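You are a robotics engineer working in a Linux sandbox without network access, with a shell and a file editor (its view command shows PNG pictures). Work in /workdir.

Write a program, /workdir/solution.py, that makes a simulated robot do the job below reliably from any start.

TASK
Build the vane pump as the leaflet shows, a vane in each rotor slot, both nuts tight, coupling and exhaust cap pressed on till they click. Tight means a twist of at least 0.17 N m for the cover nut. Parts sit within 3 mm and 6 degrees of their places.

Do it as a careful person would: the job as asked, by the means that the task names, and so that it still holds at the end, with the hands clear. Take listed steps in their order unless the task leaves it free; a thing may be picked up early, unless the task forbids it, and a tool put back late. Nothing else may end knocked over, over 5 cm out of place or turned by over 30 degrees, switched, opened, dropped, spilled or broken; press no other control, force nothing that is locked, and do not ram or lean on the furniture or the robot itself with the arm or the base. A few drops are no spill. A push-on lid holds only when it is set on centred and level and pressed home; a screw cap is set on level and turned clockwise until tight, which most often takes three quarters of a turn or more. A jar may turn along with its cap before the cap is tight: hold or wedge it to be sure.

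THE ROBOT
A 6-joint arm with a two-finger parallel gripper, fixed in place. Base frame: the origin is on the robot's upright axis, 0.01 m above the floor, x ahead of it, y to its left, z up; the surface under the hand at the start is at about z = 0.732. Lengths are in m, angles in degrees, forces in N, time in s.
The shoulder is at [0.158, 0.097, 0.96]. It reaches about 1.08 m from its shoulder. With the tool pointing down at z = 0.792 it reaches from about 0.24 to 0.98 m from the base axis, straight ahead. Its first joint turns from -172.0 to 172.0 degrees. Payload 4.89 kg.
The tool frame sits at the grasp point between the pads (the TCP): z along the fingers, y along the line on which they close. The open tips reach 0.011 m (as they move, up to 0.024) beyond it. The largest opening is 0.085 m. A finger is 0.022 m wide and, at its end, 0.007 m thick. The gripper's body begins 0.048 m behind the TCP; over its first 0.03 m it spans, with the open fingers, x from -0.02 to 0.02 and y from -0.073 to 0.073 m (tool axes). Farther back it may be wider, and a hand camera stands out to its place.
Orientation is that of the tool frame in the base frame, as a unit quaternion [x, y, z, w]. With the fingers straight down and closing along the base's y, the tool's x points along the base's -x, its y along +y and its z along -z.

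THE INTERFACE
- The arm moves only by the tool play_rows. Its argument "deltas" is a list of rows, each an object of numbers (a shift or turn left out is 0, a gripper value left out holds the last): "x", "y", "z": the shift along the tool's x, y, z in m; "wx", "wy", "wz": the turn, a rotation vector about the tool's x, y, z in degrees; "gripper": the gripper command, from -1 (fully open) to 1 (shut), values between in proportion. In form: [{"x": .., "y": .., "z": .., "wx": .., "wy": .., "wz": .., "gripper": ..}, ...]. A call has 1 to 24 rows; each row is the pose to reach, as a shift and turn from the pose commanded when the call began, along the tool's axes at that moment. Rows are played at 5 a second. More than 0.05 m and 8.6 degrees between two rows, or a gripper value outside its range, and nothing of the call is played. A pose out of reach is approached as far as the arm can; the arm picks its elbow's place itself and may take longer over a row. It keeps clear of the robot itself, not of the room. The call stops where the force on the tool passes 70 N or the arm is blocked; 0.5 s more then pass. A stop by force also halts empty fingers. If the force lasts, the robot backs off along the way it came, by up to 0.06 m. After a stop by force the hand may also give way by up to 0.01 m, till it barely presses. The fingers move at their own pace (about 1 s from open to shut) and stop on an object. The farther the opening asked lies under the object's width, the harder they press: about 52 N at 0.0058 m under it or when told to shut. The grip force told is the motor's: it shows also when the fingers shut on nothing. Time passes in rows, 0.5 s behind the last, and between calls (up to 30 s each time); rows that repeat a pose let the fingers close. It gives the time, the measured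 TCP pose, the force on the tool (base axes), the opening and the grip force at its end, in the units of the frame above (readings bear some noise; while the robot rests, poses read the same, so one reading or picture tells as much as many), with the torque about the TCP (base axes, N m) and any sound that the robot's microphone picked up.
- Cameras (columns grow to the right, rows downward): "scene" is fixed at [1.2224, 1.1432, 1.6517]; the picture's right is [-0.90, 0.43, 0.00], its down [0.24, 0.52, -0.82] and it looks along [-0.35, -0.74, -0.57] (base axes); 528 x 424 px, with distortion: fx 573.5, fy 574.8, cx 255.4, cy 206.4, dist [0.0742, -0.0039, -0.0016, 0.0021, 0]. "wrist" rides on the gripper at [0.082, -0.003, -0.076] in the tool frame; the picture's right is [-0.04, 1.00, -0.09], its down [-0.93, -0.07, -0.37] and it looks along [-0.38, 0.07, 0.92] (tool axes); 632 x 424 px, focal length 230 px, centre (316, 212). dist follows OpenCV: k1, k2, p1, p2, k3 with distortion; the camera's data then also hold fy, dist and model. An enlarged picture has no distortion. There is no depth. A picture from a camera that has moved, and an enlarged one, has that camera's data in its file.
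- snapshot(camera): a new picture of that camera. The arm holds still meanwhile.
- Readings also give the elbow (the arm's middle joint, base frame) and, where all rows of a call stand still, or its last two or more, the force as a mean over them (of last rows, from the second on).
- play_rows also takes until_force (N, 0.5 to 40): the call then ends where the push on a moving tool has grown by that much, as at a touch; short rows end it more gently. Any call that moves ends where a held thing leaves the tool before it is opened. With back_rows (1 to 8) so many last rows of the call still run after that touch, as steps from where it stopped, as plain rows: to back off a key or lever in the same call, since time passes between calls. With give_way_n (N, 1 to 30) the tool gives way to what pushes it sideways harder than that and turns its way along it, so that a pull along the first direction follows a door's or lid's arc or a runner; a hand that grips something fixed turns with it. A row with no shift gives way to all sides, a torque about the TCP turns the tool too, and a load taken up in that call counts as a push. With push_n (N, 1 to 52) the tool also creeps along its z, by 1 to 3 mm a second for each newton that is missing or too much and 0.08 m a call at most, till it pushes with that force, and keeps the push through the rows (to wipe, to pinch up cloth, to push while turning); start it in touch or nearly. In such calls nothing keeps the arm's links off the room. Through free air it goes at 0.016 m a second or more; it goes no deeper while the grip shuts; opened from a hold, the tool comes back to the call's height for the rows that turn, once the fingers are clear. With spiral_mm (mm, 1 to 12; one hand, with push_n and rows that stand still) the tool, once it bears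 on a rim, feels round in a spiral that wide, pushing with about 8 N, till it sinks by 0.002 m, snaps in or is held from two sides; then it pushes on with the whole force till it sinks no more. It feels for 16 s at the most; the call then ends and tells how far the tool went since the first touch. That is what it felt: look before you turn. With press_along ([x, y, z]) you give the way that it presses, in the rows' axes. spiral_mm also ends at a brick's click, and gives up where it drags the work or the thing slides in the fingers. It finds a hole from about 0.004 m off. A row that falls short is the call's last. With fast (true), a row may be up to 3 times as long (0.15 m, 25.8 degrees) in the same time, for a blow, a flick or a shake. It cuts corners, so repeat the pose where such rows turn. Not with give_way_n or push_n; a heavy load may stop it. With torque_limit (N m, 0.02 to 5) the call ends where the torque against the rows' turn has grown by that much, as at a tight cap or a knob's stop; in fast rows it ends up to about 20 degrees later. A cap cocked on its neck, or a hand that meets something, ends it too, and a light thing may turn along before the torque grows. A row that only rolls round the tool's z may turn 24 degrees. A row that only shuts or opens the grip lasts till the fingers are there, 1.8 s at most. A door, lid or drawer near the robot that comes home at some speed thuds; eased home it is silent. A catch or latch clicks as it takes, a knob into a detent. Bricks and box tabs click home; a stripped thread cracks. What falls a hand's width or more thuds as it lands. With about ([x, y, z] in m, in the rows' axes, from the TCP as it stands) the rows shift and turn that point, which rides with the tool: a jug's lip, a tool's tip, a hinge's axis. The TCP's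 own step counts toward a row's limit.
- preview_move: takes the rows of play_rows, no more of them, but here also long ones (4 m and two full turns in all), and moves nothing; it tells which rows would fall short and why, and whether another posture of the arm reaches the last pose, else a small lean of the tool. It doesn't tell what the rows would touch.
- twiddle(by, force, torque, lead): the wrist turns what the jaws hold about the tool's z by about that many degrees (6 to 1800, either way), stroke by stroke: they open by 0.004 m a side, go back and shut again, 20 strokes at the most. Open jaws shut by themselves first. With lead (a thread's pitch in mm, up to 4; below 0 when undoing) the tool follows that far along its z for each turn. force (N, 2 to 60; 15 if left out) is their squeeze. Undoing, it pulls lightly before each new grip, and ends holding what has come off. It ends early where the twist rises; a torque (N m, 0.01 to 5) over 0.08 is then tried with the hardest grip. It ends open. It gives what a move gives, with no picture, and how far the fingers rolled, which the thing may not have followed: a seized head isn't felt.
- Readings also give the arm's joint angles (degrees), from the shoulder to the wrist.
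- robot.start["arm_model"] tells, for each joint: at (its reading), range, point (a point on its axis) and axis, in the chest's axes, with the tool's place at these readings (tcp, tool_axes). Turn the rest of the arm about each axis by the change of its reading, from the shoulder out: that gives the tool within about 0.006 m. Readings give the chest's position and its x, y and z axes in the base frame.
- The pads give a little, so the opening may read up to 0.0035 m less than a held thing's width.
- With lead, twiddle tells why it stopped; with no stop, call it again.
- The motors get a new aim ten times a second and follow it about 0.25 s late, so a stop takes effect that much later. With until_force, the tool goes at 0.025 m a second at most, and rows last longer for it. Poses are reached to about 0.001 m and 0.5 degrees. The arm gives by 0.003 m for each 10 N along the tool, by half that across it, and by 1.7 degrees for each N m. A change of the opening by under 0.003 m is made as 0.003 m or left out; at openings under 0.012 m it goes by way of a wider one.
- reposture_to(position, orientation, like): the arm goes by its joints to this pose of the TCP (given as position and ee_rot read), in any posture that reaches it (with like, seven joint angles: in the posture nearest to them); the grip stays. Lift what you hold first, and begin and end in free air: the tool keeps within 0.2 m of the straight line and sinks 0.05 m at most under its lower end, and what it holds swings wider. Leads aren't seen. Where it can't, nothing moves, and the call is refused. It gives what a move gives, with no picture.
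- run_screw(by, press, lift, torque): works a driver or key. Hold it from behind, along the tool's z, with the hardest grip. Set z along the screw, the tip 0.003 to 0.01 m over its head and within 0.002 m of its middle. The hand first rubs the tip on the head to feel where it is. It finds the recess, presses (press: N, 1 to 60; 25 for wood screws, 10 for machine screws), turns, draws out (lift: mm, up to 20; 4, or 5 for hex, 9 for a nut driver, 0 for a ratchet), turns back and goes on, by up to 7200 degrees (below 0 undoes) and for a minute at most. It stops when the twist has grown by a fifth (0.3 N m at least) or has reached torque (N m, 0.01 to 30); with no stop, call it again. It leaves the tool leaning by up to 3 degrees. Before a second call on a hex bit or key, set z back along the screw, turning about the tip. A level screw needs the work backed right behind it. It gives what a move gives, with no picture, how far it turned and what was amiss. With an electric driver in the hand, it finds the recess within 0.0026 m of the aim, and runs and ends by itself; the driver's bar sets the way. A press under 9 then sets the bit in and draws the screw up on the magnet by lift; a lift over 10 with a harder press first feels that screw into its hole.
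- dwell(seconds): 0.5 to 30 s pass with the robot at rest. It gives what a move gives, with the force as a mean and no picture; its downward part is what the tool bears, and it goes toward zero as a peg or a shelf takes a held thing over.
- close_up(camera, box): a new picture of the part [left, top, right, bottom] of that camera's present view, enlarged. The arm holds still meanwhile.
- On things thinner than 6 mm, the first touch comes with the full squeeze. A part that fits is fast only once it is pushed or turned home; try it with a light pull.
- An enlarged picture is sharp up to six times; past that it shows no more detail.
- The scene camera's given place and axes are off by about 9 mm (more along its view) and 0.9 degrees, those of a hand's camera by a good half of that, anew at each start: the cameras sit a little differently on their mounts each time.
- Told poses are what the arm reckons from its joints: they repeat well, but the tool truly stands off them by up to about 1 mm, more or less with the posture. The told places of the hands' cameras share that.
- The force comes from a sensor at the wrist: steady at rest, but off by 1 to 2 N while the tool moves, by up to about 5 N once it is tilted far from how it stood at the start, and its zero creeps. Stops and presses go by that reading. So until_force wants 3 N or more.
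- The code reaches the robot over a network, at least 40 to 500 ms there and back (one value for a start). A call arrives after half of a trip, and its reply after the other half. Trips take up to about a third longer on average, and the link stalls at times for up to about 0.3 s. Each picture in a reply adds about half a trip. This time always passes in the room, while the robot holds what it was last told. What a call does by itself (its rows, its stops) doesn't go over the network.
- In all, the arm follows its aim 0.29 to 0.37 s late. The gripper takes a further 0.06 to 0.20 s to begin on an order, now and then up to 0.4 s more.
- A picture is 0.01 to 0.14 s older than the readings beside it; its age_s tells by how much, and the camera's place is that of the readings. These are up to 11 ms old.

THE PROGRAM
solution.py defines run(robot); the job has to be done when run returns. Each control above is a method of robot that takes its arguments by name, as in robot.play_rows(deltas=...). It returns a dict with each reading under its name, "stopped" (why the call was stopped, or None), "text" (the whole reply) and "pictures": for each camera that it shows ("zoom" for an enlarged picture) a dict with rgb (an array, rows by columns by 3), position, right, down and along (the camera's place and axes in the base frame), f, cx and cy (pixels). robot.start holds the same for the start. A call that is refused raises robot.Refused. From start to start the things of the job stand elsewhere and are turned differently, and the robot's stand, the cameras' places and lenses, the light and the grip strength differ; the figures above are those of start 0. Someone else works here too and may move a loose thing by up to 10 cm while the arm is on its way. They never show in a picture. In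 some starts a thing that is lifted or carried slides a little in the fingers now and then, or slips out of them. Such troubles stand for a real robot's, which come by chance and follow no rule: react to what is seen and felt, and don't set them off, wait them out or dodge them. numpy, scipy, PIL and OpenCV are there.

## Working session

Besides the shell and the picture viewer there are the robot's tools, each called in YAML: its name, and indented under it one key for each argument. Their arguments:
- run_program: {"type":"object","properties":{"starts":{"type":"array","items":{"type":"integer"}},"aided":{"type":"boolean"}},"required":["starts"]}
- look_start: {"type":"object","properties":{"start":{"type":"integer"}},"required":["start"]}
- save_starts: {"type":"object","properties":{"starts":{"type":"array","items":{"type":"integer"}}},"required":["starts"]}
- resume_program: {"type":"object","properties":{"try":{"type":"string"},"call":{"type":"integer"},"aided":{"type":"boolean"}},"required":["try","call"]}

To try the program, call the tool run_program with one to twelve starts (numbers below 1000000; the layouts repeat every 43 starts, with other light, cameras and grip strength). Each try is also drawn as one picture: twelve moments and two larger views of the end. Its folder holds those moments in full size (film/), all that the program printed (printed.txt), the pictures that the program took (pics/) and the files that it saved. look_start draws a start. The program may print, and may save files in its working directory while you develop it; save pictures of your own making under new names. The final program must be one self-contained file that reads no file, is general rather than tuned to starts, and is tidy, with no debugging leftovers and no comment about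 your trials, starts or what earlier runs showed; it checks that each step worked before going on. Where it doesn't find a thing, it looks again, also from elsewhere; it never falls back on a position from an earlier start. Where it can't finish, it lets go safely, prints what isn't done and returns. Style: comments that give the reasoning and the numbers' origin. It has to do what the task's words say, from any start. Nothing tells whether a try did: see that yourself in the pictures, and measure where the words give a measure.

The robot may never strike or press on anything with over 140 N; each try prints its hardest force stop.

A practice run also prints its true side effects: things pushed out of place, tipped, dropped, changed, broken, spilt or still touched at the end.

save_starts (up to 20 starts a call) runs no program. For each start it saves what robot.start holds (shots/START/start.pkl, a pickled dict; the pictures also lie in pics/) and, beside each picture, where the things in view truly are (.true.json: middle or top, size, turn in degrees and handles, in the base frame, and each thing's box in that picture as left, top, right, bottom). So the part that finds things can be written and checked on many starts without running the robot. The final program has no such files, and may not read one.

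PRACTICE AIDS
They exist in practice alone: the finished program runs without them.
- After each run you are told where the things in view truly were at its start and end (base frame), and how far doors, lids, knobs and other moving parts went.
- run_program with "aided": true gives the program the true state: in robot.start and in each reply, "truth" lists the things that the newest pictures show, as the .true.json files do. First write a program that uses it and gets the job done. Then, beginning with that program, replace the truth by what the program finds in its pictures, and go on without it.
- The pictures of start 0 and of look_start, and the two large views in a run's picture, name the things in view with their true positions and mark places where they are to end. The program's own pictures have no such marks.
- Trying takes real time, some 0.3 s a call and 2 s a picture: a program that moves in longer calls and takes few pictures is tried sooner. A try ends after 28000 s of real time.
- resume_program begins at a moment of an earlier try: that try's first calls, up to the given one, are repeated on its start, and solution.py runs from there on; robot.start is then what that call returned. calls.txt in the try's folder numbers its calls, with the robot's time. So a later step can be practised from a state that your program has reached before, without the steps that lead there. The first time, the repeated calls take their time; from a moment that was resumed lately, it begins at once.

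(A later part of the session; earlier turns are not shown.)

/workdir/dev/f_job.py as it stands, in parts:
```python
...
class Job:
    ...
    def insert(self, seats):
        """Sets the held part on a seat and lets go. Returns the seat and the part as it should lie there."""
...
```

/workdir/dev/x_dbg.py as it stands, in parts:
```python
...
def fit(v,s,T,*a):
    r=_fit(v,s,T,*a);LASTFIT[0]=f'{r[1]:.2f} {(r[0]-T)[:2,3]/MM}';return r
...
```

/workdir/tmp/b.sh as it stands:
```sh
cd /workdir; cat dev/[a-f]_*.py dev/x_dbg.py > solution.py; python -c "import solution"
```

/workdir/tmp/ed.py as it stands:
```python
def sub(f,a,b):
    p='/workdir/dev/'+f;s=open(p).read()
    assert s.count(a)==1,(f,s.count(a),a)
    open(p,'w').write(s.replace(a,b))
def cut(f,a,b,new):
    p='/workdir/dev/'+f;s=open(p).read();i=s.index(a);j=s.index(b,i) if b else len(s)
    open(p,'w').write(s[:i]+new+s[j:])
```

```bash
cd /workdir && sed -n 1,260p dev/f_job.py
```

```text
# --------------------------------------------------------------------- job

ROUND = range(0, 360, 15)
ACROSS_FLANGE = [side + off for side in (90, 270) for off in (0, -12, 12, -24, 24)]     # on its two arcs

# Ways to hold a part, in mm: a frame in the part, the closing directions round that frame's z, the
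# width, the contact's half breadth and its span along z, how low the fingertips may come on the
# upright part, and a penalty for a second choice.
Grip = namedtuple("Grip", "frame angles width breadth low high floor penalty")


def by_the_ends(length, radius):
    """The grip for a round part that has rolled into a corner."""
    return Grip(pose(UP * length / 2, turn(SIDE).T), (90, 270), length, radius / 2, -radius, radius, 0, 1)


GRIPS = {
    "rotor": [Grip(pose(), (0, 90, 180, 270), 38.1, 0, 1, 26, 6, 0), Grip(pose(), ROUND, 38.4, 0, 1, 26, 6, 0.3),
              by_the_ends(27.2, 16)],
    # Out at the arm's limit only a grip on the wall, one finger in the bore, may lean the right way.
    "stator": [Grip(pose(), ACROSS_FLANGE, 55.8, 0, 0, 27, 6, 0)]
              + [Grip(pose([x, 0, 0]), (0, 180), 30, 0, 12, 27, 13, 2) for x in (35.3, -35.3)],
    "cover": [Grip(pose(), ACROSS_FLANGE, 55.8, 0, 0, 7.7, 0, 0),
              Grip(pose([0, 3.3, 0]), ROUND, 24.8, 0, 7.7, 16.5, 8.5, 0.5)],
    "vane": [Grip(pose(), (90, 270), 3.9, 5, 0, 27, 12, 0), Grip(pose(), (0, 180), 11.5, 1.6, 0, 27, 12, 0),
             Grip(pose([0, 0, 13.5], turn((0, 90, 0)).T), (0, 180), 27, 1.6, -5.5, 5.5, 0, 1), by_the_ends(27, 2)],
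    "nut": [Grip(pose(), ROUND, 24.2, 0, 8, 19, 6, 0), by_the_ends(19.3, 6)],
    "coupling": [Grip(pose(), ROUND, 25.7, 0, 0, 23, 5, 0), by_the_ends(23.1, 11)],
    "cap": [Grip(pose(), ROUND, 20.7, 0, 0, 20, 4, 0), by_the_ends(20.3, 9)],
    "strainer": [Grip(pose(), ROUND, 22.5, 0, 13, 22, 14.5, 0), by_the_ends(22, 6)],
}
LEANS = (0, 10, -10, 20, -20, 28, -28, 35, -35, 42, -42, 48, -48, 55, -55, 60, -60)
REVERSIBLE = ("rotor", "stator", "vane")    # the same either way up

# A grasp: the tool's pose, the opening before it, the part's width in it, the part's own
# direction that is to point up when it is let go, and whether it can go straight to its seat.
Grasp = namedtuple("Grasp", "cost pose opening width up direct")

# A part's place in the pump, in mm in the frame of the Thing that it is set on: x, y and the
# height of its foot when home, the turns that fit, and how far above home it meets its guide,
# comes to rest unpressed, and may be let go to slide the rest of the way.
Seat = namedtuple("Seat", "on x y z yaws entry rests slides")

THREAD_LEAD = 1.0       # mm a turn
TWIST = 0.3             # N m aimed at; the pads slip on the knurl at 0.3 to 0.6
LEAST_TWIST = 0.22      # N m: the 0.17 asked for, and the sensor's noise
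HARDEST_PUSH = 54       # N: push fits take up to 45, and the arm stops at 70
HOME = 1.5 * MM         # heights are felt to about 0.5 mm
TRIES = 10              # grasps for one part, those that only set it up or bring it nearer included


class Job:
    def __init__(self, robot):
        self.arm = Arm(robot)
        self.bench = Bench(self.arm)
        self.grasp = None

    def home(self, seat, yaw):
        return seat.on.pose @ level(np.array([seat.x, seat.y, seat.z]) * MM * self.bench.scale, yaw)

    def above(self, T, mm):
        return shifted(T, UP * mm * MM * self.bench.scale)

    # ---- planning

    def holds(self, thing):
        """Every way to put the pads on a part as it lies, cheapest first: (cost, tool pose, width, up).

        up is None if the part may go straight to its seat. Otherwise it is to be put down
        first, with that direction of its own pointing up.
        """
        k, top, ways = self.bench.scale * MM, thing.pose[2, :3], []
        upright, rolls = top[2] > 0.9, abs(top[2]) < 0.9 and thing.kind != "vane"
        for grip in GRIPS[thing.kind]:
            P, tip = thing.pose @ pose(grip.frame[:3, 3] * k, grip.frame[:3, :3]), tip_reach(grip.width * k)
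            for angle, lean in itertools.product(grip.angles, LEANS):
                across = P[:3, :3] @ toward(angle)
                if abs(across[2]) > (0.55 if rolls else 0.2):
                    continue
                R = turn(across * lean) @ turn(swing(toward(bearing(across)), across)) @ tool_axes(bearing(across) + 90)
                posture = Posture(pose(apply(P, UP * grip.low * k) - tip * R[:, 2], R))
                if posture.stretch > LONGEST_STRETCH + 0.02 or abs(posture.roll) > 172:
                    continue
                if upright:     # a far part is brought near and taken anew; a nut has to turn about the tool's z
                    ups = [(3, UP)] if abs(lean) > (0 if thing.kind == "nut" else 20) else [(0, None)]
                elif top[2] < -0.9:     # first on to its side
                    ups = [(3, toward(angle + 90)), (3, toward(angle - 90)), (9, top)]
                else:
                    ups = [(3, UP), (9, top)] + [(3, -UP)] * (thing.kind in REVERSIBLE)
                cost = (grip.penalty + angle_between(R[:, 2], -UP) / 15 + (abs(posture.roll) / 250) ** 2
                        + ramp(posture.stretch, 0.78, 0.82))
                contact = apply(P, [(UP * z + b * toward(angle + 90)) * k for z in np.arange(grip.low + 0.5, grip.high)
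                                    for b in (-grip.breadth, 0, grip.breadth)])
                # The lowest corner of the open fingertips, against the TCP.
                corner = tip * R[2, 2] - 11 * MM * abs(R[2, 0]) - (grip.width / 2 + 10) * k * abs(R[2, 1])
                lowest = thing.foot + max(0.7 * MM, grip.floor * k * upright) - corner
                for z, aside in itertools.product(np.arange(grip.high - 3, grip.low - 2, -2.5), (0, -4, 4, -8, 8)):
                    p = apply(P, UP * z * k) - R @ [aside * MM, 0, tip - 2 * MM]
                    too_low = max(lowest - p[2], 0)
                    p += (UP - across * across[2]) * too_low / (1 - across[2] ** 2)
                    x, _, depth = ((contact - p) @ R).T
                    length = np.sum((np.abs(x) < 10.7 * MM) & (depth < tip)) / 3     # mm of contact on a pad
                    if length >= 2 and not (upright and too_low > 2.5 * k):
                        ways += [(cost + extra + 14 / min(length, 18) + abs(aside) / 30, pose(p, R), grip.width * k, up)
                                 for extra, up in ups]
        return sorted(ways, key=lambda way: way[0])

    def placing(self, hold, width, opening, seats):
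        """The seat and turn with the most room for the hand: (room, seat, the part's pose there)."""
        choices = [(seat, self.home(seat, yaw)) for seat in seats for yaw in seat.yaws]
        best = (-1.0, None, None)
        for seat, home in sorted(choices, key=lambda choice: abs(Posture(choice[1] @ inv(hold)).roll)):
            T = self.above(home @ inv(hold), max(seat.rests, seat.slides, 2))
            if Posture(self.above(T, seat.entry + 25)).possible:
                room = min(self.bench.room(T, width), self.bench.room(T, opening))
                best = max(best, (room, seat, home), key=lambda choice: choice[0])
                if room >= 1:
                    break
        return best

    def plan(self, thing, seats):
        """The best grasp of a part, or None."""
        def room_over_table(up):
            hand = Hand.at(opening)
            heights = apply(inv(hold), hand.points) @ up - (thing.shape.corners @ up).min()
            return min(1.0, ((heights + TABLE_ALLOWANCE) / hand.gaps).min())

        best = None
        for cost, T, width, up in self.holds(thing):
            if best and cost >= best.cost:
                break
            opening, hold = width + (4 if thing.kind == "vane" else 7) * MM, inv(T) @ thing.pose
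            there = room_over_table(UP if up is None else up)
            here = self.bench.room(T, opening, thing) if there > 0.8 else 0
            cost += 2 * (1 - here)
            if here < 0.2 or best and cost >= best.cost:
                continue
            if up is None:
                at_seat = self.placing(hold, width, opening, seats)[0]
                cost, there, up = (cost, at_seat, None) if at_seat >= 0.3 else (cost + 3, there, UP)
            cost += 2 * (1 - there)
            if best is None or cost < best.cost:
                best = Grasp(cost, T, opening, width, UP if up is None else up, up is None)
        return best

    # ---- handling

    @staticmethod
    def standoff(T):
        """Back along the fingers till they are 45 mm higher, above all that lies on the table."""
        return shifted(T, T[:3, 2] * 0.045 / T[2, 2])

    def pick(self, kind, seats):
        arm, bench = self.arm, self.bench
        plans = [(self.plan(thing, seats), thing) for thing in bench.of_kind(kind)]
        grasp, thing = min(plans, key=lambda plan: plan[0].cost if plan[0] else np.inf)
        if grasp:
            bench.measure(thing, self.standoff(grasp.pose), grasp.opening)
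            first, grasp = grasp, self.plan(thing, seats)
        if not grasp:
            bench.loose.remove(thing)
            raise Lost(f"the fingers have no room round the {kind}", thing.middle)
        T, self.grasp = grasp.pose, grasp
        if norm(turn_vector(T[:3, :3].T @ first.pose[:3, :3])) > 8 or grasp.opening != first.opening:
            bench.travel(self.standoff(T), grasp.opening)
        tips = apply(T, Hand.at(grasp.opening).points)[:, 2].min()
        rise = max(solid.top for solid in thing.solids) - tips + 3 * MM
        start = shifted(T, T[:3, 2] * rise / T[2, 2])
        arm.move(shifted(start, UP * 6 * MM))
        arm.settle(start)
        if arm.feel(T, 5) and norm((arm.pose - T)[:3, 3]) > 1.5 * MM:
            arm.move(self.standoff(T), step=0.015)
            bench.loose.remove(thing)
            raise Lost(f"the fingers met something on the way down to the {kind}", thing.middle)
        arm.grip(0)
        if abs(arm.opening - grasp.width) > 2.5 * MM + grasp.width / 20:
            self.release()
            bench.loose.remove(thing)
            raise Lost(f"the fingers did not close on the {kind}", thing.middle)
        bench.loose.remove(thing)
        hold = inv(arm.pose) @ thing.pose
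        hold[1, 3] = (inv(T) @ thing.pose)[1, 3]    # closing has centred it between the pads
        arm.held = Thing(kind, thing.shape, hold)
        arm.move(within_reach(shifted(arm.aim, UP * 0.045)), step=0.015)

    def release(self):
        """Opens just enough, and draws the hand back."""
        self.arm.held = None
        self.arm.grip(self.grasp.opening)
        self.arm.move(self.standoff(self.arm.aim), step=0.015)

    def measure_hold(self):
        """Measures how the part sits in the fingers, where it may have slid."""
        arm, held = self.arm, self.arm.held
        if held.kind == "vane":     # edge-on between the pads it shows too little; touch has to tell
            return
        T, axes = arm.pose @ held.pose, arm.pose[:3, :3]
        view = arm.close_up(around(apply(arm.pose, held.middle), max(held.shape.radius, 0.014) + 8 * MM))
        pads = apply(arm.pose, [0, 0, tip_reach(arm.opening) - 5 * MM])

        def judged(start, spread, reach):
            seen, share = fit([view], held.shape, start, spread, reach, axes=axes)
            # The larger a slide, the more clearly it has to show.
            doubt = (norm(apply(seen, held.shape.middle) - apply(T, held.shape.middle)) / (60 * MM)
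                     + angle_between(seen[:3, 2], T[:3, 2]) / 100)
            return share * (0.5 + colour_match(view, held.shape, seen) / 2) - doubt, seen

        fits = [judged(T, (0.5, 0.3, 0.3, 0.3, 0.4, 2), 1.5 * MM)]
        for shift, pitch in itertools.product((0, -3, 3, 6), (0, -8, 8)):
            start = shifted(turned(T, axes[:, 1] * pitch, pads), axes @ [0.7, 0, 0.7] * shift * MM)
            merit, seen = judged(start, (3, 0.3, 3, 1, 6, 6), 3 * MM)
            fits.append((merit - 0.06, seen))
        held.put(inv(arm.pose) @ max(fits, key=lambda found: found[0])[1])

    def put_down(self):
        """Sets the held part on a free piece of table within easy reach. Returns the place."""
        arm, bench, held = self.arm, self.bench, self.arm.held
        free = np.min([solid.gap(bench.spots) for solid in bench.solids()], 0) - held.shape.radius
        cost = (4 * ramp(free, 0.09, 0) + ramp(norm((bench.spots - SHOULDER)[:, :2], axis=1), 0.72, EASY_REACH[1])
                + 3 * norm(bench.spots - arm.pose[:3, 3], axis=1))
        order = np.argsort(cost)

        def tool_pose(spot, yaw):
            axes = axes_now @ held.pose[:3, :3]
            R = turn(UP * yaw) @ turn(swing(axes @ self.grasp.up, UP)) @ axes
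            return held.shape.resting(R, spot, bench.table) @ inv(held.pose)

        axes_now, refused = arm.pose[:3, :3], []
        for spot in bench.spots[order[free[order] > 5 * MM][:60]]:
            if any(norm(spot - other) < 0.05 for other in refused):
                continue
            for yaw in sorted(range(-165, 181, 15), key=abs):
                T = shifted(tool_pose(spot, yaw), UP * 3 * MM)
                if (Posture(T).stretch < 0.3 or not Posture(shifted(T, UP * 0.1)).possible
                        or bench.room(T, self.grasp.opening) < 1):
                    continue
                bench.travel(shifted(T, UP * 0.04))
                self.measure_hold()
                T = tool_pose(spot, yaw)
                arm.move(shifted(T, UP * 0.035))
                arm.feel(shifted(T, -UP * 4 * MM), 4)
                if arm.pose[2, 3] - T[2, 3] < 3 * MM:
                    self.release()
                    return spot
                refused.append(spot)
                arm.move(shifted(T, UP * 0.045))
                break
        raise Trouble(f"there is no free place to put the {held.kind} down")

    def insert(self, seats):
        """Sets the held part on a seat and lets go. Returns the seat and the part as it should lie there."""
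        arm, bench, held, grasp = self.arm, self.bench, self.arm.held, self.grasp
        for _ in range(3):
            room, seat, home = self.placing(held.pose, grasp.width, grasp.opening, seats)
            if room < 0.15:
                break
            bench.travel(self.above(home @ inv(held.pose), seat.entry + 22))
            self.measure_hold()
            T = home @ inv(held.pose)
            lowest = next((mm for mm in np.arange(-2, seat.entry - 2, 0.5)
```

```bash
cd /workdir && sed -n 260,520p dev/f_job.py; cat dev/x_dbg.py
```

```text
            lowest = next((mm for mm in np.arange(-2, seat.entry - 2, 0.5)
                           if min(bench.room(self.above(T, max(mm, 1)), w) for w in (grasp.width, grasp.opening)) > 0.2), None)
            if lowest is None:
                continue
            arm.move(self.above(T, seat.entry + 12))
            # Seat and part are measured from one posture, so that the arm's own error drops out.
            view = arm.close_up(apply(seat.on.pose, seat.on.shape.corners * 1.1))
            seen, share = fit([view], seat.on.shape, seat.on.pose, (0.5, 0.5, 0, 0, 0, 0.2), MM,
                              bench.blockers(seat.on.middle, seat.on) + held.shape.at(arm.pose @ held.pose))
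            if share > 0.35:
                T = seen @ inv(seat.on.pose) @ T
            arm.settle(self.above(T, seat.entry + 5))
            if (self.catch_thread(T) if held.kind == "nut" else
                    self.lower(T, lowest, max(lowest, seat.rests) + 1.5)):
                self.release()
                return seat, Thing(held.kind, held.shape, home)
            arm.move(self.above(T, seat.entry + 22), step=0.01)
        raise Trouble(f"the {held.kind} did not go on")

    def lower(self, T, lowest, enough):
        """Lowers the held part toward its home pose T. Returns whether it got down far enough."""
        arm = self.arm

        def is_down():
            return arm.pose[2, 3] < self.above(T, enough)[2, 3]

        arm.feel(self.above(T, lowest), 6)
        if not is_down():
            arm.play([arm.aim] * 4, push_n=10, spiral_mm=2.5, press_along=(-UP @ T[:3, :3]).tolist())
            if not is_down():
                arm.feel(shifted(arm.pose, UP * (self.above(T, lowest) - arm.pose)[2, 3]), 6)
        return is_down()

    def catch_thread(self, T):
        """Feels the held nut on to its stud and gives it a quarter turn. Returns whether it then bears a light pull.

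        It may slip on by as little as 1 mm, so its height alone would not tell.
        """
        arm = self.arm
        if not arm.feel(T, 4):
            return False
        arm.play([arm.aim] * 4, push_n=8, spiral_mm=2.5)
        axis = apply(arm.pose, arm.held.middle)
        arm.play([turned(arm.aim, -UP * angle, axis) for angle in np.arange(7.5, 91, 7.5)], push_n=4)
        height = arm.pose[2, 3]
        arm.feel(shifted(arm.aim, UP * 6 * MM), 11)
        return arm.pose[2, 3] - height < 2 * MM

    def seen_on(self, kind, T):
        """The part as a Thing, if a picture shows it within 3 mm of a pose; else None."""
        arm, shape = self.arm, self.bench.shapes[kind]
        view = arm.close_up(around(apply(T, shape.middle), max(shape.radius, 0.014) + 8 * MM))
        quality, seen = locate(view, shape, [T], 4 * MM, self.bench.blockers(apply(T, shape.middle)))
        if quality > 0.25 and norm((seen - T)[:3, 3]) < 3 * MM:
            return Thing(kind, shape, pose(T[:3, 3], seen[:3, :3]))     # its guide centres it, but leaves it play to turn
        return None

    def find_seated(self, kind, seats):
        """Looks at the pump from two sides for a part on one of the seats. Returns (seat, Thing) or None."""
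        bench = self.bench
        for spin in (0, 90):
            bench.look_down(self.home(seats[0], 0)[:3, 3] - 0.03 * toward(bench.front + spin), 0.03, 0.2, bench.front + spin)
            for seat in seats:
                thing = self.seen_on(kind, self.above(self.home(seat, seat.yaws[0]), seat.rests))
                if thing:
                    return seat, thing
        return None

    def bring(self, kind, seats):
        """One grasp of a part. Returns where it was let go, and (seat, Thing) if it was felt to go on."""
        try:
            self.pick(kind, seats)
            if self.grasp.direct:
                seat, thing = self.insert(seats)
                return thing.middle, (seat, thing)
        except Trouble as trouble:
            if not self.arm.held:
                raise
            print(f"{trouble}; taking it anew")
        return self.put_down(), None

    def set_on(self, kind, seats, fasten=None):
        """Brings a part of a kind to one of the seats and fastens it. Strikes the seat off and returns the part."""
        bench, near = self.bench, None
        for _ in range(TRIES):
            if near is not None or not bench.of_kind(kind):
                bench.search(kind, near)
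            if not bench.of_kind(kind):
                raise Trouble(f"no {kind} was found")
            try:
                near, felt = self.bring(kind, seats)
            except Lost as lost:
                print(f"{lost}; looking for it")
                near, felt = lost.place, None
            if min(norm((self.home(seat, 0)[:3, 3] - near)[:2]) for seat in seats) > 0.02:
                continue
            captive = felt and felt[0].entry - felt[0].slides > 20      # so far down its guide, it can't have come off
            seated = self.find_seated(kind, seats) or captive and felt
            if seated:
                seat, thing = seated
                bench.fitted.append(thing)
                if fasten is None or fasten(seat, thing):
                    seats.remove(seat)
                    return thing
                print(f"the {kind} came off again; looking for it")
                bench.fitted.remove(thing)
        raise Trouble(f"the {kind} could not be fitted")

    def straight_over(self, thing, height, openings, roll):
        """The tool on a fitted part's axis with its tips at a height, turned to where it has most room."""
        poses = [pose(np.r_[thing.pose[:2, 3], height + tip_reach(openings[0])], tool_axes(heading)) for heading in ROUND]
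        return max(poses, key=lambda T: self.bench.room(T, openings[1], thing, margin=6 * MM) - abs(Posture(T).roll - roll) / 400)

    def touch_top(self, seat, thing):
        """Sets the shut fingertips on a seated part. Returns the pose that they have when it is home."""
        T = self.straight_over(thing, self.home(seat, 0)[2, 3] + thing.shape.height, (0, 0), 0)
        self.bench.travel(self.above(T, seat.rests + 20), 0)
        self.arm.feel(self.above(T, -3), 4)
        return T

    def run_down(self, nut):
        """Turns a nut till the twist rises. Returns the twist that it then holds in the hardest grip."""
        arm, k = self.arm, self.bench.scale * MM
        width = GRIPS["nut"][0].width * k
        # Tips 8 mm up the nut stay clear of the cover's boss when it is down.
        T = self.straight_over(nut, nut.pose[2, 3] + 8 * k, (width, width + 8 * MM), -50)
        self.bench.travel(shifted(T, UP * 0.03), width + 8 * MM)
        arm.settle(shifted(T, UP * 0.015))
        arm.feel(T, 5)
        for _ in range(4):      # it takes 5 to 7 turns
            if arm.note(arm.robot.twiddle(by=1080, force=15, torque=TWIST, lead=THREAD_LEAD))["stopped"]:
                break
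        arm.grip(0)
        slack, twist = arm.twist, 0.0
        for _ in range(15):
            arm.play([turned(arm.aim, -UP * 2.5, arm.aim[:3, 3])] * 2)
            twist = max(twist, arm.twist - slack)
            if twist > TWIST:
                break
        arm.grip(width + 8 * MM)
        arm.move(self.standoff(arm.aim), step=0.015)
        return twist

    def tighten(self, seat, nut):
        """Runs a nut down its stud, and checks its twist and its height. Returns False if it isn't there."""
        for _ in range(3):
            twist = self.run_down(nut)
            T = self.touch_top(seat, nut)
            proud = self.arm.pose[2, 3] - T[2, 3]
            self.arm.move(self.above(T, 50), step=0.015)
            nut.put(shifted(self.home(seat, 0), UP * max(proud, 0)))
            if proud < -HOME:
                return False
            if twist > LEAST_TWIST and proud < HOME:
                print(f"A nut is tight, at {twist:.2f} N m.")
                return True
        raise Trouble(f"a nut holds {twist:.2f} N m and stands {proud / MM:.1f} mm over the cover")

    def press(self, seat, thing):
        """Presses a push fit home with the shut fingertips, since in the grip it would slide before it clicks.

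        Returns False if it isn't there.
        """
        arm, slack = self.arm, self.arm.push
        T = self.touch_top(seat, thing)
        # The arm gives 3 mm for 10 N, so the push grows by 7 N a step and can't overshoot at the click.
        for _ in range(16):
            proud = arm.pose[2, 3] - T[2, 3]
            clicked = any("snap" in sound or "click" in sound for sound in arm.sounds)
            if arm.push - slack > (20 if clicked and proud < HOME / 2 else HARDEST_PUSH) or proud < -HOME:
                break
            arm.play([shifted(arm.aim, -UP * 2 * MM)])
        arm.move(self.above(T, 70), step=0.015)
        thing.put(self.home(seat, 0))
        if proud < -HOME and not clicked:
            return False
        if proud > HOME:
            raise Trouble(f"the {thing.kind} stands {proud / MM:.1f} mm short of home")
        print(f"The {thing.kind} " + ("clicked home." if clicked else "is home, though no click was heard."))
        return True

    # ---- the leaflet's steps

    def steps(self):
        """Does the job, and yields the name of each step when it is done."""
        bench = self.bench
        bench.find_pump()
        bench.survey()
        base, cover = bench.base, DECK + 27.5
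        squares = [SQUARE_YAW + quarter for quarter in (0, 90, 180, 270)]
        rotor = self.set_on("rotor", [Seat(base, 0, SHAFT_Y, DECK, squares, SHAFT_TOP - DECK, 0, 0)])
        yield "rotor"
        self.set_on("stator", [Seat(base, 0, STUD_Y, DECK, (0, 180), STUD_TOP - DECK, 0, 0)])
        yield "stator"
        slots = [Seat(rotor, *13.8 * toward(angle)[:2], 0.3, (angle, angle + 180), 27.2, 0, 18) for angle in (0, 90, 180, 270)]
        while slots:
            self.set_on("vane", slots)
            yield "vane"
        self.set_on("cover", [Seat(base, 0, STUD_Y, cover, (0,), SHAFT_TOP - cover, 0, 0)])
        yield "cover"
        studs = [Seat(base, x, STUD_Y, cover + 8.3, ROUND, STUD_TOP - cover - 8.3, 5.5, 0) for x in (STUD_X, -STUD_X)]
        while studs:
            self.set_on("nut", studs, self.tighten)
            yield "nut"
        for kind, seat in (("coupling", Seat(base, 0, SHAFT_Y, 85.6, ROUND, SHAFT_TOP - 85.6, 7.5, 0)),
                           ("cap", Seat(base, PORT_X, PORT_Y, 52, ROUND, NIPPLE_TOP - 52, 1.7, 0))):
            self.arm.sounds.clear()
            self.set_on(kind, [seat], self.press)
            yield kind
        self.set_on("strainer", [Seat(base, -PORT_X, PORT_Y, INLET_TOP - 13, ROUND, 13, 0, 0)])
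        yield "strainer"

    def stand_clear(self):
        """Puts down what is still held, and lifts the open hand well above the work."""
        arm, bench = self.arm, self.bench
        if bench.base is None:
            return
        try:
            if arm.held:
                self.put_down()
        except Trouble as trouble:
            print(trouble)
            if arm.held:
                arm.feel(shifted(arm.pose, UP * (bench.table - arm.pose[2, 3])), 4)
                self.release()
        arm.move(within_reach(shifted(arm.aim, UP * max(0.0, bench.table + 0.25 - arm.aim[2, 3]))))
        bench.travel(within_reach(pose(apply(bench.base.pose, [0, -0.12, 0.36]), tool_axes(bench.front))), FULL_OPENING)


def run(robot):
    job = Job(robot)
    to_do = ["rotor", "stator"] + 4 * ["vane"] + ["cover", "nut", "nut", "coupling", "cap", "strainer"]
    try:
        for done in job.steps():
            to_do.remove(done)
    except (Trouble, robot.Refused) as trouble:
        print(f"Stopped: {trouble}.")
    try:
        job.stand_clear()
    except (Trouble, robot.Refused) as trouble:
        print(f"The hand may not be clear: {trouble}.")
    print("Not fitted: " + ", ".join(to_do) + "." if to_do else "The pump is built.")


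# ---- dev only: logs calls and method results
import pickle,time as _t,traceback
LOG=[];EV=[];TAG=[''];np.set_printoptions(suppress=True,precision=1,linewidth=200)
NAMES={'slotted rotor':'rotor','iron stator':'stator','pump cover':'cover','pump vane':'vane','inlet strainer':'strainer','cover nut':'nut','drive coupling':'coupling','exhaust cap':'cap','vane holder':'holder','leaflet':'leaflet'}
def ev(*a): EV.append(f"{len(LOG)} "+' '.join(f'{x:.2f}' if isinstance(x,float) else str(x) for x in a))
class Spy:
    def __init__(s,robot): s.r=robot;s.start=robot.start;s.Refused=robot.Refused
    def __getattr__(s,name):
        f=getattr(s.r,name)
        def call(**kw):
            r=f(**kw);q=dict(r);q['pictures']={k:dict(p,rgb=cv2.imencode('.jpg',np.asarray(p['rgb']),[1,95])[1]) for k,p in r['pictures'].items()}
            LOG.append(dict(call=name,kw=kw,reply=q,tag=TAG[-1]))
            x=[l[:200] for l in r['text'].split('\n') if name not in('close_up','snapshot') and 'as was asked' not in l and l.split(':')[0] not in('stops so far','strokes','mean force',"joints allow a turn about the tool's z of",'time','position','ee_rot','contact_force','moment','grip_width','grip_force','joint angles','elbow','chest position','chest axes')]
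            if x: ev('   !',TAG[-1],x)
            return r
        return call
JOB=[]
def truth(kind,T,shape):
    c=apply(T,shape.middle);ts=[t for t in LOG[-1]['reply'].get('truth') or [] if NAMES.get(t['name'])==kind]
    if not ts: return ''
    t=min(ts,key=lambda t:norm(t['centre']-c))
    return f"err{(c-t['centre'])/MM} yaw{wrap(yaw_of(T)-t['yaw']-90*(kind=='vane'),KINDS[kind].period or 1e-3):.0f} tilt{angle_between(T[:3,2],UP):.0f}/{t['tilt']}"
def pf(p): return (apply(inv(JOB[0].bench.base.pose),p)/MM).round()
def hook(cls,name,after=None,before=None):
    f=getattr(cls,name)
    def g(*a,**k):
        TAG.append(name);b=before(*a) if before else None;t=_t.process_time()
        try: r=f(*a,**k)
        except Trouble as e:
            if not hasattr(e,'told'): e.told=1;ev('RAISE',name,e)
            raise
        finally: TAG.pop()
        if after: after(r,b,*a)
        if name=='plan' and _t.process_time()-t>3: ev('slow plan',_t.process_time()-t)
        return r
    setattr(cls,name,g)
hook(Job,'__init__',lambda r,b,s,*a:JOB.append(s))
hook(Bench,'find_pump',lambda r,b,s:ev('pump',s.base.pose[:3,3]/MM,float(yaw_of(s.base.pose)),float(s.scale)))
hook(Bench,'admit',lambda r,b,s,t:t and ev('  admit' if r else '  reject',t.kind,float(t.quality),pf(t.middle),truth(t.kind,t.pose,t.shape) if r else ''))
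hook(Bench,'survey',lambda r,b,s:ev('survey missing',{k:s.missing(k) for k in KINDS if s.missing(k)},'leaflets',len(s.leaflets),'spots',len(s.spots),pf(s.spots).min(0)[:2],pf(s.spots).max(0)[:2]))
hook(Bench,'search',lambda r,b,s,k,*a:ev('SEARCH',k,r))
hook(Bench,'scan');hook(Bench,'examine');hook(Bench,'travel');hook(Job,'insert');hook(Job,'tighten',lambda *a:ev('tight'));hook(Job,'press',lambda r,b,s,seat,t:ev('pressed',LOG[-2]['reply']['contact_force'],float((LOG[-2]['reply']['position'][2]-tip_reach(0)-t.pose[2,3]-t.shape.height)/MM),truth(t.kind,t.pose,t.shape)))
hook(Bench,'measure',lambda r,b,s,t,*a:ev('measure',t.kind,min(TRI[-4:],key=lambda q:norm(q[1][:3,3]-t.pose[:3,3]))[0],(t.middle-b)/MM,truth(t.kind,t.pose,t.shape)),lambda s,t,*a:t.middle)
hook(Job,'pick',lambda r,b,s,k,*a:ev('picked',k,'cost',float(s.grasp.cost),'lean',round(norm(heading_and_lean(s.grasp.pose)[1])),'direct',s.grasp.direct,'w',s.arm.opening/MM,'H',s.arm.held.middle/MM))
hook(Job,'measure_hold',lambda r,b,s:ev('  hold',(s.arm.held.middle-apply(b,s.arm.held.shape.middle))/MM,turn_vector(s.arm.held.pose[:3,:3]@b[:3,:3].T),truth(s.arm.held.kind,s.arm.pose@s.arm.held.pose,s.arm.held.shape)) or LOG[-1].update(H0=b,H=s.arm.held.pose,T=s.arm.pose,w=s.arm.opening,kind=s.arm.held.kind),lambda s:s.arm.held.pose)
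hook(Job,'lower',lambda r,b,s,T,lo,en:ev('  lower' if r else '  LOWER FAILED',(s.arm.pose-T)[:3,3]/MM,float(lo),float(en),'sight',b),lambda *a:LASTFIT[0])
hook(Job,'catch_thread',lambda r,b,s,T:ev('  thread' if r else '  THREAD FAILED',(s.arm.pose-T)[:3,3]/MM,'sight',b),lambda *a:LASTFIT[0])
hook(Job,'touch_top',lambda r,b,s,*a:ev('  top',float((s.arm.pose-r)[2,3]/MM)))
hook(Job,'put_down',lambda r,b,s:ev('put_down',pf(r)))
hook(Job,'seen_on',lambda r,b,s,k,T:LAST[0]>0.03 and ev('  seen' if r else '  unseen',k,LAST[0],(LAST[1]-T)[:2,3]/MM,truth(k,LAST[1],s.bench.shapes[k]) if r else ''))
LAST=[0,0];LASTFIT=[0];_locate=locate;_fit=fit
def locate(*a):
    r=_locate(*a);LAST[:]=float(r[0]),r[1];return r
def fit(v,s,T,*a):
    r=_fit(v,s,T,*a);LASTFIT[0]=f'{r[1]:.2f} {(r[0]-T)[:2,3]/MM}';return r
TRI=[];_tri=triangulate
def triangulate(*a):
    r=_tri(*a);TRI.append((float(r[0]),r[1]));return r
_run=run
def run(robot):
    t=_t.time()
    try: _run(Spy(robot))
    except Exception: print(traceback.format_exc()[-900:])
    j=JOB[0];b=j.bench
    print('real %d cpu %d'%(_t.time()-t,_t.process_time()))
    open('events.txt','w').write('\n'.join(EV)+'\n')
    pickle.dump(dict(log=LOG,pal=j.arm.palette and j.arm.palette.__dict__,E=j.arm.mount_error,mount=j.arm.mount,B=b.base and b.base.pose,s=b.scale,leaflets=[l.corners for l in b.leaflets],loose=[(t.kind,t.pose) for t in b.loose],fitted=[(t.kind,t.pose) for t in b.fitted]),open('log.pkl','wb'))
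```

```bash
cd /workdir && sh tmp/b.sh
```

```text
(no output)
```

run_program:
  starts: [12,14,1,25,27,38,13,33]
  aided: true

```text
start 12: the simulator could not run this start; take another

start 14: the simulator could not run this start; take another

start 1: the simulator could not run this start; take another

start 25: the simulator could not run this start; take another

start 27: the simulator could not run this start; take another

start 38: the simulator could not run this start; take another

start 13: the simulator could not run this start; take another

start 33: the simulator could not run this start; take another
```

```bash
cd /workdir && ls runs | tail -12 && df -h /workdir /tmp | cat && free -m && ps aux --sort=-%mem | head -8 && du -sh runs shots tmp pics
```

```text
020_start0
020_start1
020_start12
020_start2
021_start12
021_start14
021_start18
021_start20
021_start23
021_start30
021_start4
021_start8
Filesystem      Size  Used Avail Use% Mounted on
/dev/vda        252G  3.3G   78G   5% /
/dev/vda        252G  3.3G   78G   5% /
               total        used        free      shared  buff/cache   available
Mem:            3984         358        3504          13         350        3625
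Swap:              0           0           0
USER       PID %CPU %MEM    VSZ   RSS TTY      STAT START   TIME COMMAND
root         1  0.3  0.3  65496 13444 ?        S<Ll 16:41   0:35 /process_api --firecracker-init --addr 0.0.0.0:2024 --max-ws-buffer-size 32768 --block-local-connections --log-vsock-port 5002 --control-vsock-port 5001 --listen-vsock-port 2024 --tcp-readiness-only --auth-required
agent      450  0.0  0.1   6168  5244 ?        Ss   16:41   0:00 bash /dev/fd/3
agent     4493  0.0  0.1   7112  4220 ?        R    19:46   0:00 ps aux --sort=-%mem
agent     4484  0.0  0.0   6168  3412 ?        S    19:46   0:00 bash /dev/fd/3
agent     4494  0.0  0.0   7696  3288 ?        S    19:46   0:00 head -8
agent     4485  0.0  0.0   5908  2924 ?        S    19:46   0:00 bash /dev/fd/3
1.9G	runs
88M	shots
5.2M	tmp
4.0K	pics
```

run_program:
  starts: [55,57]
  aided: true

```text
start 55: the program ran to its end; ended at 76 s after 81 calls; force stops 0; side effects: pump rotor is still touched; picture: runs/023_start55/film.png
truly, at the start (base frame, m): slotted rotor middle [0.717, 0.054, 0.746], turned -91.0 degrees; iron stator middle [0.912, 0.196, 0.746], turned -142.0 degrees; pump cover middle [1.07, 0.297, 0.741], turned -169.0 degrees; pump vane middle [0.717, -0.041, 0.753], turned -164.0 degrees; pump vane middle [0.685, -0.045, 0.753], turned 37.0 degrees; pump vane middle [0.659, -0.065, 0.753], turned 20.0 degrees; pump vane middle [0.635, -0.06, 0.753], turned 21.0 degrees; inlet strainer middle [0.696, -0.213, 0.744], turned 3.0 degrees; cover nut middle [0.687, -0.147, 0.742], turned -106.0 degrees; cover nut middle [0.975, 0.013, 0.742], turned 84.0 degrees; drive coupling middle [0.673, 0.074, 0.744], turned 153.0 degrees; exhaust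 cap middle [0.851, -0.1, 0.743], turned -119.0 degrees
truly, at the end (base frame, m): slotted rotor middle [0.841, 0.062, 0.86], turned -91.0 degrees; iron stator middle [0.912, 0.196, 0.746], turned -142.0 degrees; pump cover middle [1.07, 0.297, 0.741], turned -169.0 degrees; pump vane middle [0.717, -0.041, 0.753], turned -164.0 degrees; pump vane middle [0.685, -0.045, 0.753], turned 37.0 degrees; pump vane middle [0.659, -0.065, 0.753], turned 20.0 degrees; pump vane middle [0.635, -0.06, 0.753], turned 21.0 degrees; inlet strainer middle [0.696, -0.213, 0.744], turned 3.0 degrees; cover nut middle [0.687, -0.147, 0.742], turned -106.0 degrees; cover nut middle [0.975, 0.013, 0.742], turned 84.0 degrees; drive coupling middle [0.673, 0.074, 0.744], turned 153.0 degrees; exhaust cap middle [0.851, -0.1, 0.743], turned -119.0 degrees; vane holder middle [0.682, -0.043, 0.741], turned -159.0 degrees; leaflet middle [1.187, 0.022, 0.871], turned -137.0 degrees; leaflet middle [0.857, -0.303, 0.871], turned 44.0 degrees
y", line 1490, in set_on
    near, felt = self.bring(kind, seats)
                 ~~~~~~~~~~^^^^^^^^^^^^^
  File "solution.py", line 1473, in bring
    seat, thing = self.insert(seats)
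                  ~~~~~~~~~~~^^^^^^^
  File "solution.py", line 1671, in g
    try: r=f(*a,**k)
           ~^^^^^^^^
  File "solution.py", line 1398, in insert
    self.measure_hold()
    ~~~~~~~~~~~~~~~~~^^
  File "solution.py", line 1671, in g
    try: r=f(*a,**k)
           ~^^^^^^^^
  File "solution.py", line 1348, in measure_hold
    fits = [judged(T, (0.5, 0.3, 0.3, 0.3, 0.4, 2), 1.5 * MM)]
            ~~~~~~^^^^^^^^^^^^^^^^^^^^^^^^^^^^^^^^^^^^^^^^^^^
  File "solution.py", line 1342, in judged
    seen, share = fit([view], held.shape, start, spread, reach, axes=axes)
                  ~~~^^^^^^^^^^^^^^^^^^^^^^^^^^^^^^^^^^^^^^^^^^^^^^^^^^^^^
TypeError: fit() got an unexpected keyword argument 'axes'

real 77 cpu 15

start 57: the program ran to its end; ended at 81 s after 69 calls; force stops 0; side effects: pump rotor is still touched; picture: runs/023_start57/film.png
truly, at the start (base frame, m): slotted rotor middle [0.553, -0.125, 0.745], turned 135.0 degrees; iron stator middle [0.896, 0.093, 0.745], turned -109.0 degrees; pump cover middle [1.083, 0.238, 0.74], turned 113.0 degrees; pump vane middle [0.733, -0.196, 0.753], turned 19.0 degrees; pump vane middle [0.712, -0.206, 0.753], turned 23.0 degrees; pump vane middle [0.689, -0.208, 0.753], turned 35.0 degrees; pump vane middle [0.637, -0.232, 0.753], turned 35.0 degrees; inlet strainer middle [0.549, -0.252, 0.743], turned 131.0 degrees; cover nut middle [0.63, -0.288, 0.742], turned -36.0 degrees; cover nut middle [0.617, -0.18, 0.742], turned -151.0 degrees; drive coupling middle [0.735, -0.12, 0.743], turned -153.0 degrees; exhaust cap middle [0.963, 0.179, 0.742], turned -28.0 degrees
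truly, at the end (base frame, m): slotted rotor middle [0.807, -0.011, 0.859], turned 174.0 degrees; iron stator middle [0.896, 0.093, 0.745], turned -109.0 degrees; pump cover middle [1.083, 0.238, 0.74], turned 113.0 degrees; pump vane middle [0.733, -0.196, 0.753], turned 19.0 degrees; pump vane middle [0.712, -0.206, 0.753], turned 23.0 degrees; pump vane middle [0.689, -0.208, 0.753], turned 35.0 degrees; pump vane middle [0.637, -0.232, 0.753], turned 35.0 degrees; inlet strainer middle [0.549, -0.252, 0.743], turned 131.0 degrees; cover nut middle [0.63, -0.288, 0.742], turned -36.0 degrees; cover nut middle [0.617, -0.18, 0.742], turned -151.0 degrees; drive coupling middle [0.735, -0.12, 0.743], turned -153.0 degrees; exhaust cap middle [0.963, 0.179, 0.742], turned -28.0 degrees; vane holder middle [0.697, -0.214, 0.74], turned -153.0 degrees; leaflet middle [1.18, -0.061, 0.874], turned -140.0 degrees; leaflet middle [0.792, -0.377, 0.874], turned 39.0 degrees
y", line 1490, in set_on
    near, felt = self.bring(kind, seats)
                 ~~~~~~~~~~^^^^^^^^^^^^^
  File "solution.py", line 1473, in bring
    seat, thing = self.insert(seats)
                  ~~~~~~~~~~~^^^^^^^
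  File "solution.py", line 1671, in g
    try: r=f(*a,**k)
           ~^^^^^^^^
  File "solution.py", line 1398, in insert
    self.measure_hold()
    ~~~~~~~~~~~~~~~~~^^
  File "solution.py", line 1671, in g
    try: r=f(*a,**k)
           ~^^^^^^^^
  File "solution.py", line 1348, in measure_hold
    fits = [judged(T, (0.5, 0.3, 0.3, 0.3, 0.4, 2), 1.5 * MM)]
            ~~~~~~^^^^^^^^^^^^^^^^^^^^^^^^^^^^^^^^^^^^^^^^^^^
  File "solution.py", line 1342, in judged
    seen, share = fit([view], held.shape, start, spread, reach, axes=axes)
                  ~~~^^^^^^^^^^^^^^^^^^^^^^^^^^^^^^^^^^^^^^^^^^^^^^^^^^^^^
TypeError: fit() got an unexpected keyword argument 'axes'

real 69 cpu 10
```

```bash
cd /workdir && python - <<'E'
import sys;sys.path.insert(0,'tmp')
from ed import *
sub('dev/x_dbg.py',"""def fit(v,s,T,*a):
    r=_fit(v,s,T,*a);""","""def fit(v,s,T,*a,**k):
    r=_fit(v,s,T,*a,**k);""")
E
sh tmp/b.sh; cat runs/023_start57/events.txt | cut -c1-140; cat runs/023_start55/events.txt | cut -c1-140
```

```text
25 pump [817.7 -26.6 731.8] -141.23 0.97
29   admit cover 0.93 [-372.  -41.    8.] err[-0.9  0.2 -0.3] yaw0 tilt0/0
30   admit stator 0.92 [-135.  -45.   13.] err[-1.   0.4  0. ] yaw1 tilt0/0
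31   reject holder 0.01 [-283.  -37.    8.] 
32   reject coupling 0.12 [-243.  -71.   11.] 
33   admit cap 0.91 [-241.  -71.   10.] err[-1.8  0.5 -0.4] yaw-0 tilt0/0
37   admit holder 0.39 [209.  70.   8.] 
38   reject holder 0.01 [-292.   12.    8.] 
39   reject holder 0.24 [146. 174.   8.] 
40   admit rotor 0.62 [269. -89.  13.] err[-0.7 -0.3 -0.1] yaw1 tilt0/0
41   admit nut 0.57 [253.  -6.   9.] err[-0.5 -0.6 -0.9] yaw-0 tilt0/0
42   admit nut 0.58 [311.  86.   9.] err[-0.8 -0.7 -0.9] yaw0 tilt0/0
43   reject nut 0.05 [127.  25.  12.] 
44   admit coupling 0.76 [124.  20.  11.] err[-0.9  0.3 -0.1] yaw0 tilt0/0
45   admit vane 0.82 [195.  73.  20.] err[-0.2  0.3 -0.8] yaw-3 tilt0/0
47   admit vane 0.83 [276.  50.  13.] err[-3.  -6.1 -8.2] yaw-7 tilt0/0
48   admit vane 0.78 [214.  60.  20.] err[-0.6  0.1 -0.8] yaw-2 tilt0/0
49   admit vane 0.78 [173.  79.  20.] err[-0.7 -0.1 -0.8] yaw-3 tilt0/0
53   admit strainer 0.75 [351.   8.  11.] err[-0.3 -0.3 -0.6] yaw-0 tilt0/0
55   admit vane 0.65 [270.  46.  20.] err[-1.   0.1 -0.8] yaw3 tilt0/0
55 survey missing {} leaflets 2 spots 160 [-140. -100.] [420.  80.]
59 measure rotor 0.62 [ 0.6  0.6 -0. ] err[-0.2  0.3 -0.1] yaw1 tilt0/0
67 picked rotor cost 0.78 lean 0 direct True w 36.70 H [ 0.   0.  17.5]
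25 pump [853.9  48.5 732.9] -135.79 0.96
29   admit cover 0.87 [-328.  -30.    8.] err[-1.5  1.6 -0.2] yaw0 tilt0/0
30   admit stator 0.99 [-144.  -65.   13.] err[-0.1  0.1  0. ] yaw1 tilt0/0
31   admit nut 0.73 [-64. 111.   9.] err[1.9 0.7 0.1] yaw-0 tilt0/0
32   reject coupling 0.02 [-152.  -51.   11.] 
33   reject vane 0.04 [-155.  -44.    6.] 
34   reject vane 0.05 [-132.  -49.   13.] 
35   reject vane 0.06 [-132.  -49.   13.] 
39   admit holder 0.36 [183. -47.   8.] err[ 7.8 -2.2 -0.3] yaw0 tilt0/0
40   admit rotor 0.54 [ 95. -99.  13.] err[-0.1 -1.  -0.1] yaw1 tilt0/0
41   reject rotor 0.13 [147. -43.  26.] 
42   reject rotor 0.17 [172. -45.  26.] 
43   reject rotor 0.12 [196. -54.  26.] 
44   admit strainer 0.70 [294.  81.  11.] err[ 3.4 -1.5 -0.6] yaw0 tilt0/0
45   admit nut 0.78 [255.  27.   9.] err[ 2.7 -1.5  0.1] yaw-0 tilt0/0
46   admit coupling 0.80 [ 114. -143.   11.] err[-0.3 -2.1 -0.1] yaw-0 tilt0/0
47   admit cap 0.72 [104. 104.  10.] err[ 1.2  1.5 -0.4] yaw-0 tilt0/0
49   reject vane 0.63 [238. -70.  13.] 
50   admit vane 0.74 [186. -48.  20.] err[ 1.8 -2.   0.2] yaw-4 tilt0/0
52   admit vane 0.85 [160. -30.  20.] err[ 1.2 -1.1  0.2] yaw-1 tilt0/0
54   admit vane 0.79 [219. -52.  20.] err[ 1.7 -2.1  0.2] yaw-3 tilt0/0
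56   reject vane 0.55 [238. -70.  13.] 
57   admit vane 0.58 [233. -72.  20.] err[ 1.5 -2.2  0.2] yaw-1 tilt0/0
58   reject vane 0.05 [-138.  -47.   13.] 
62   reject rotor 0.13 [150. -48.  26.] 
64   reject rotor 0.28 [164. -52.  26.] 
66   reject rotor 0.14 [188. -64.  26.] 
67   reject rotor 0.13 [232. -83.  26.] 
68   admit nut 0.51 [255.  23.   9.] err[-0.2  1.6  0.1] yaw0 tilt0/0
69   reject vane 0.30 [ 120. -156.   13.] 
69 survey missing {} leaflets 2 spots 453 [-160. -160.] [440. 300.]
73 measure rotor 0.53 [-0.7  0.9 -0. ] err[-0.8 -0.1 -0.1] yaw1 tilt0/0
78 picked rotor cost 0.78 lean 0 direct True w 36.90 H [ 0.2 -0.1 18.2]Traceback (most recent call last):
  File "<stdin>", line 3, in <module>
  File "/workdir/tmp/ed.py", line 2, in sub
    p='/workdir/dev/'+f;s=open(p).read()
                          ~~~~^^^
FileNotFoundError: [Errno 2] No such file or directory: '/workdir/dev/dev/x_dbg.py'
```

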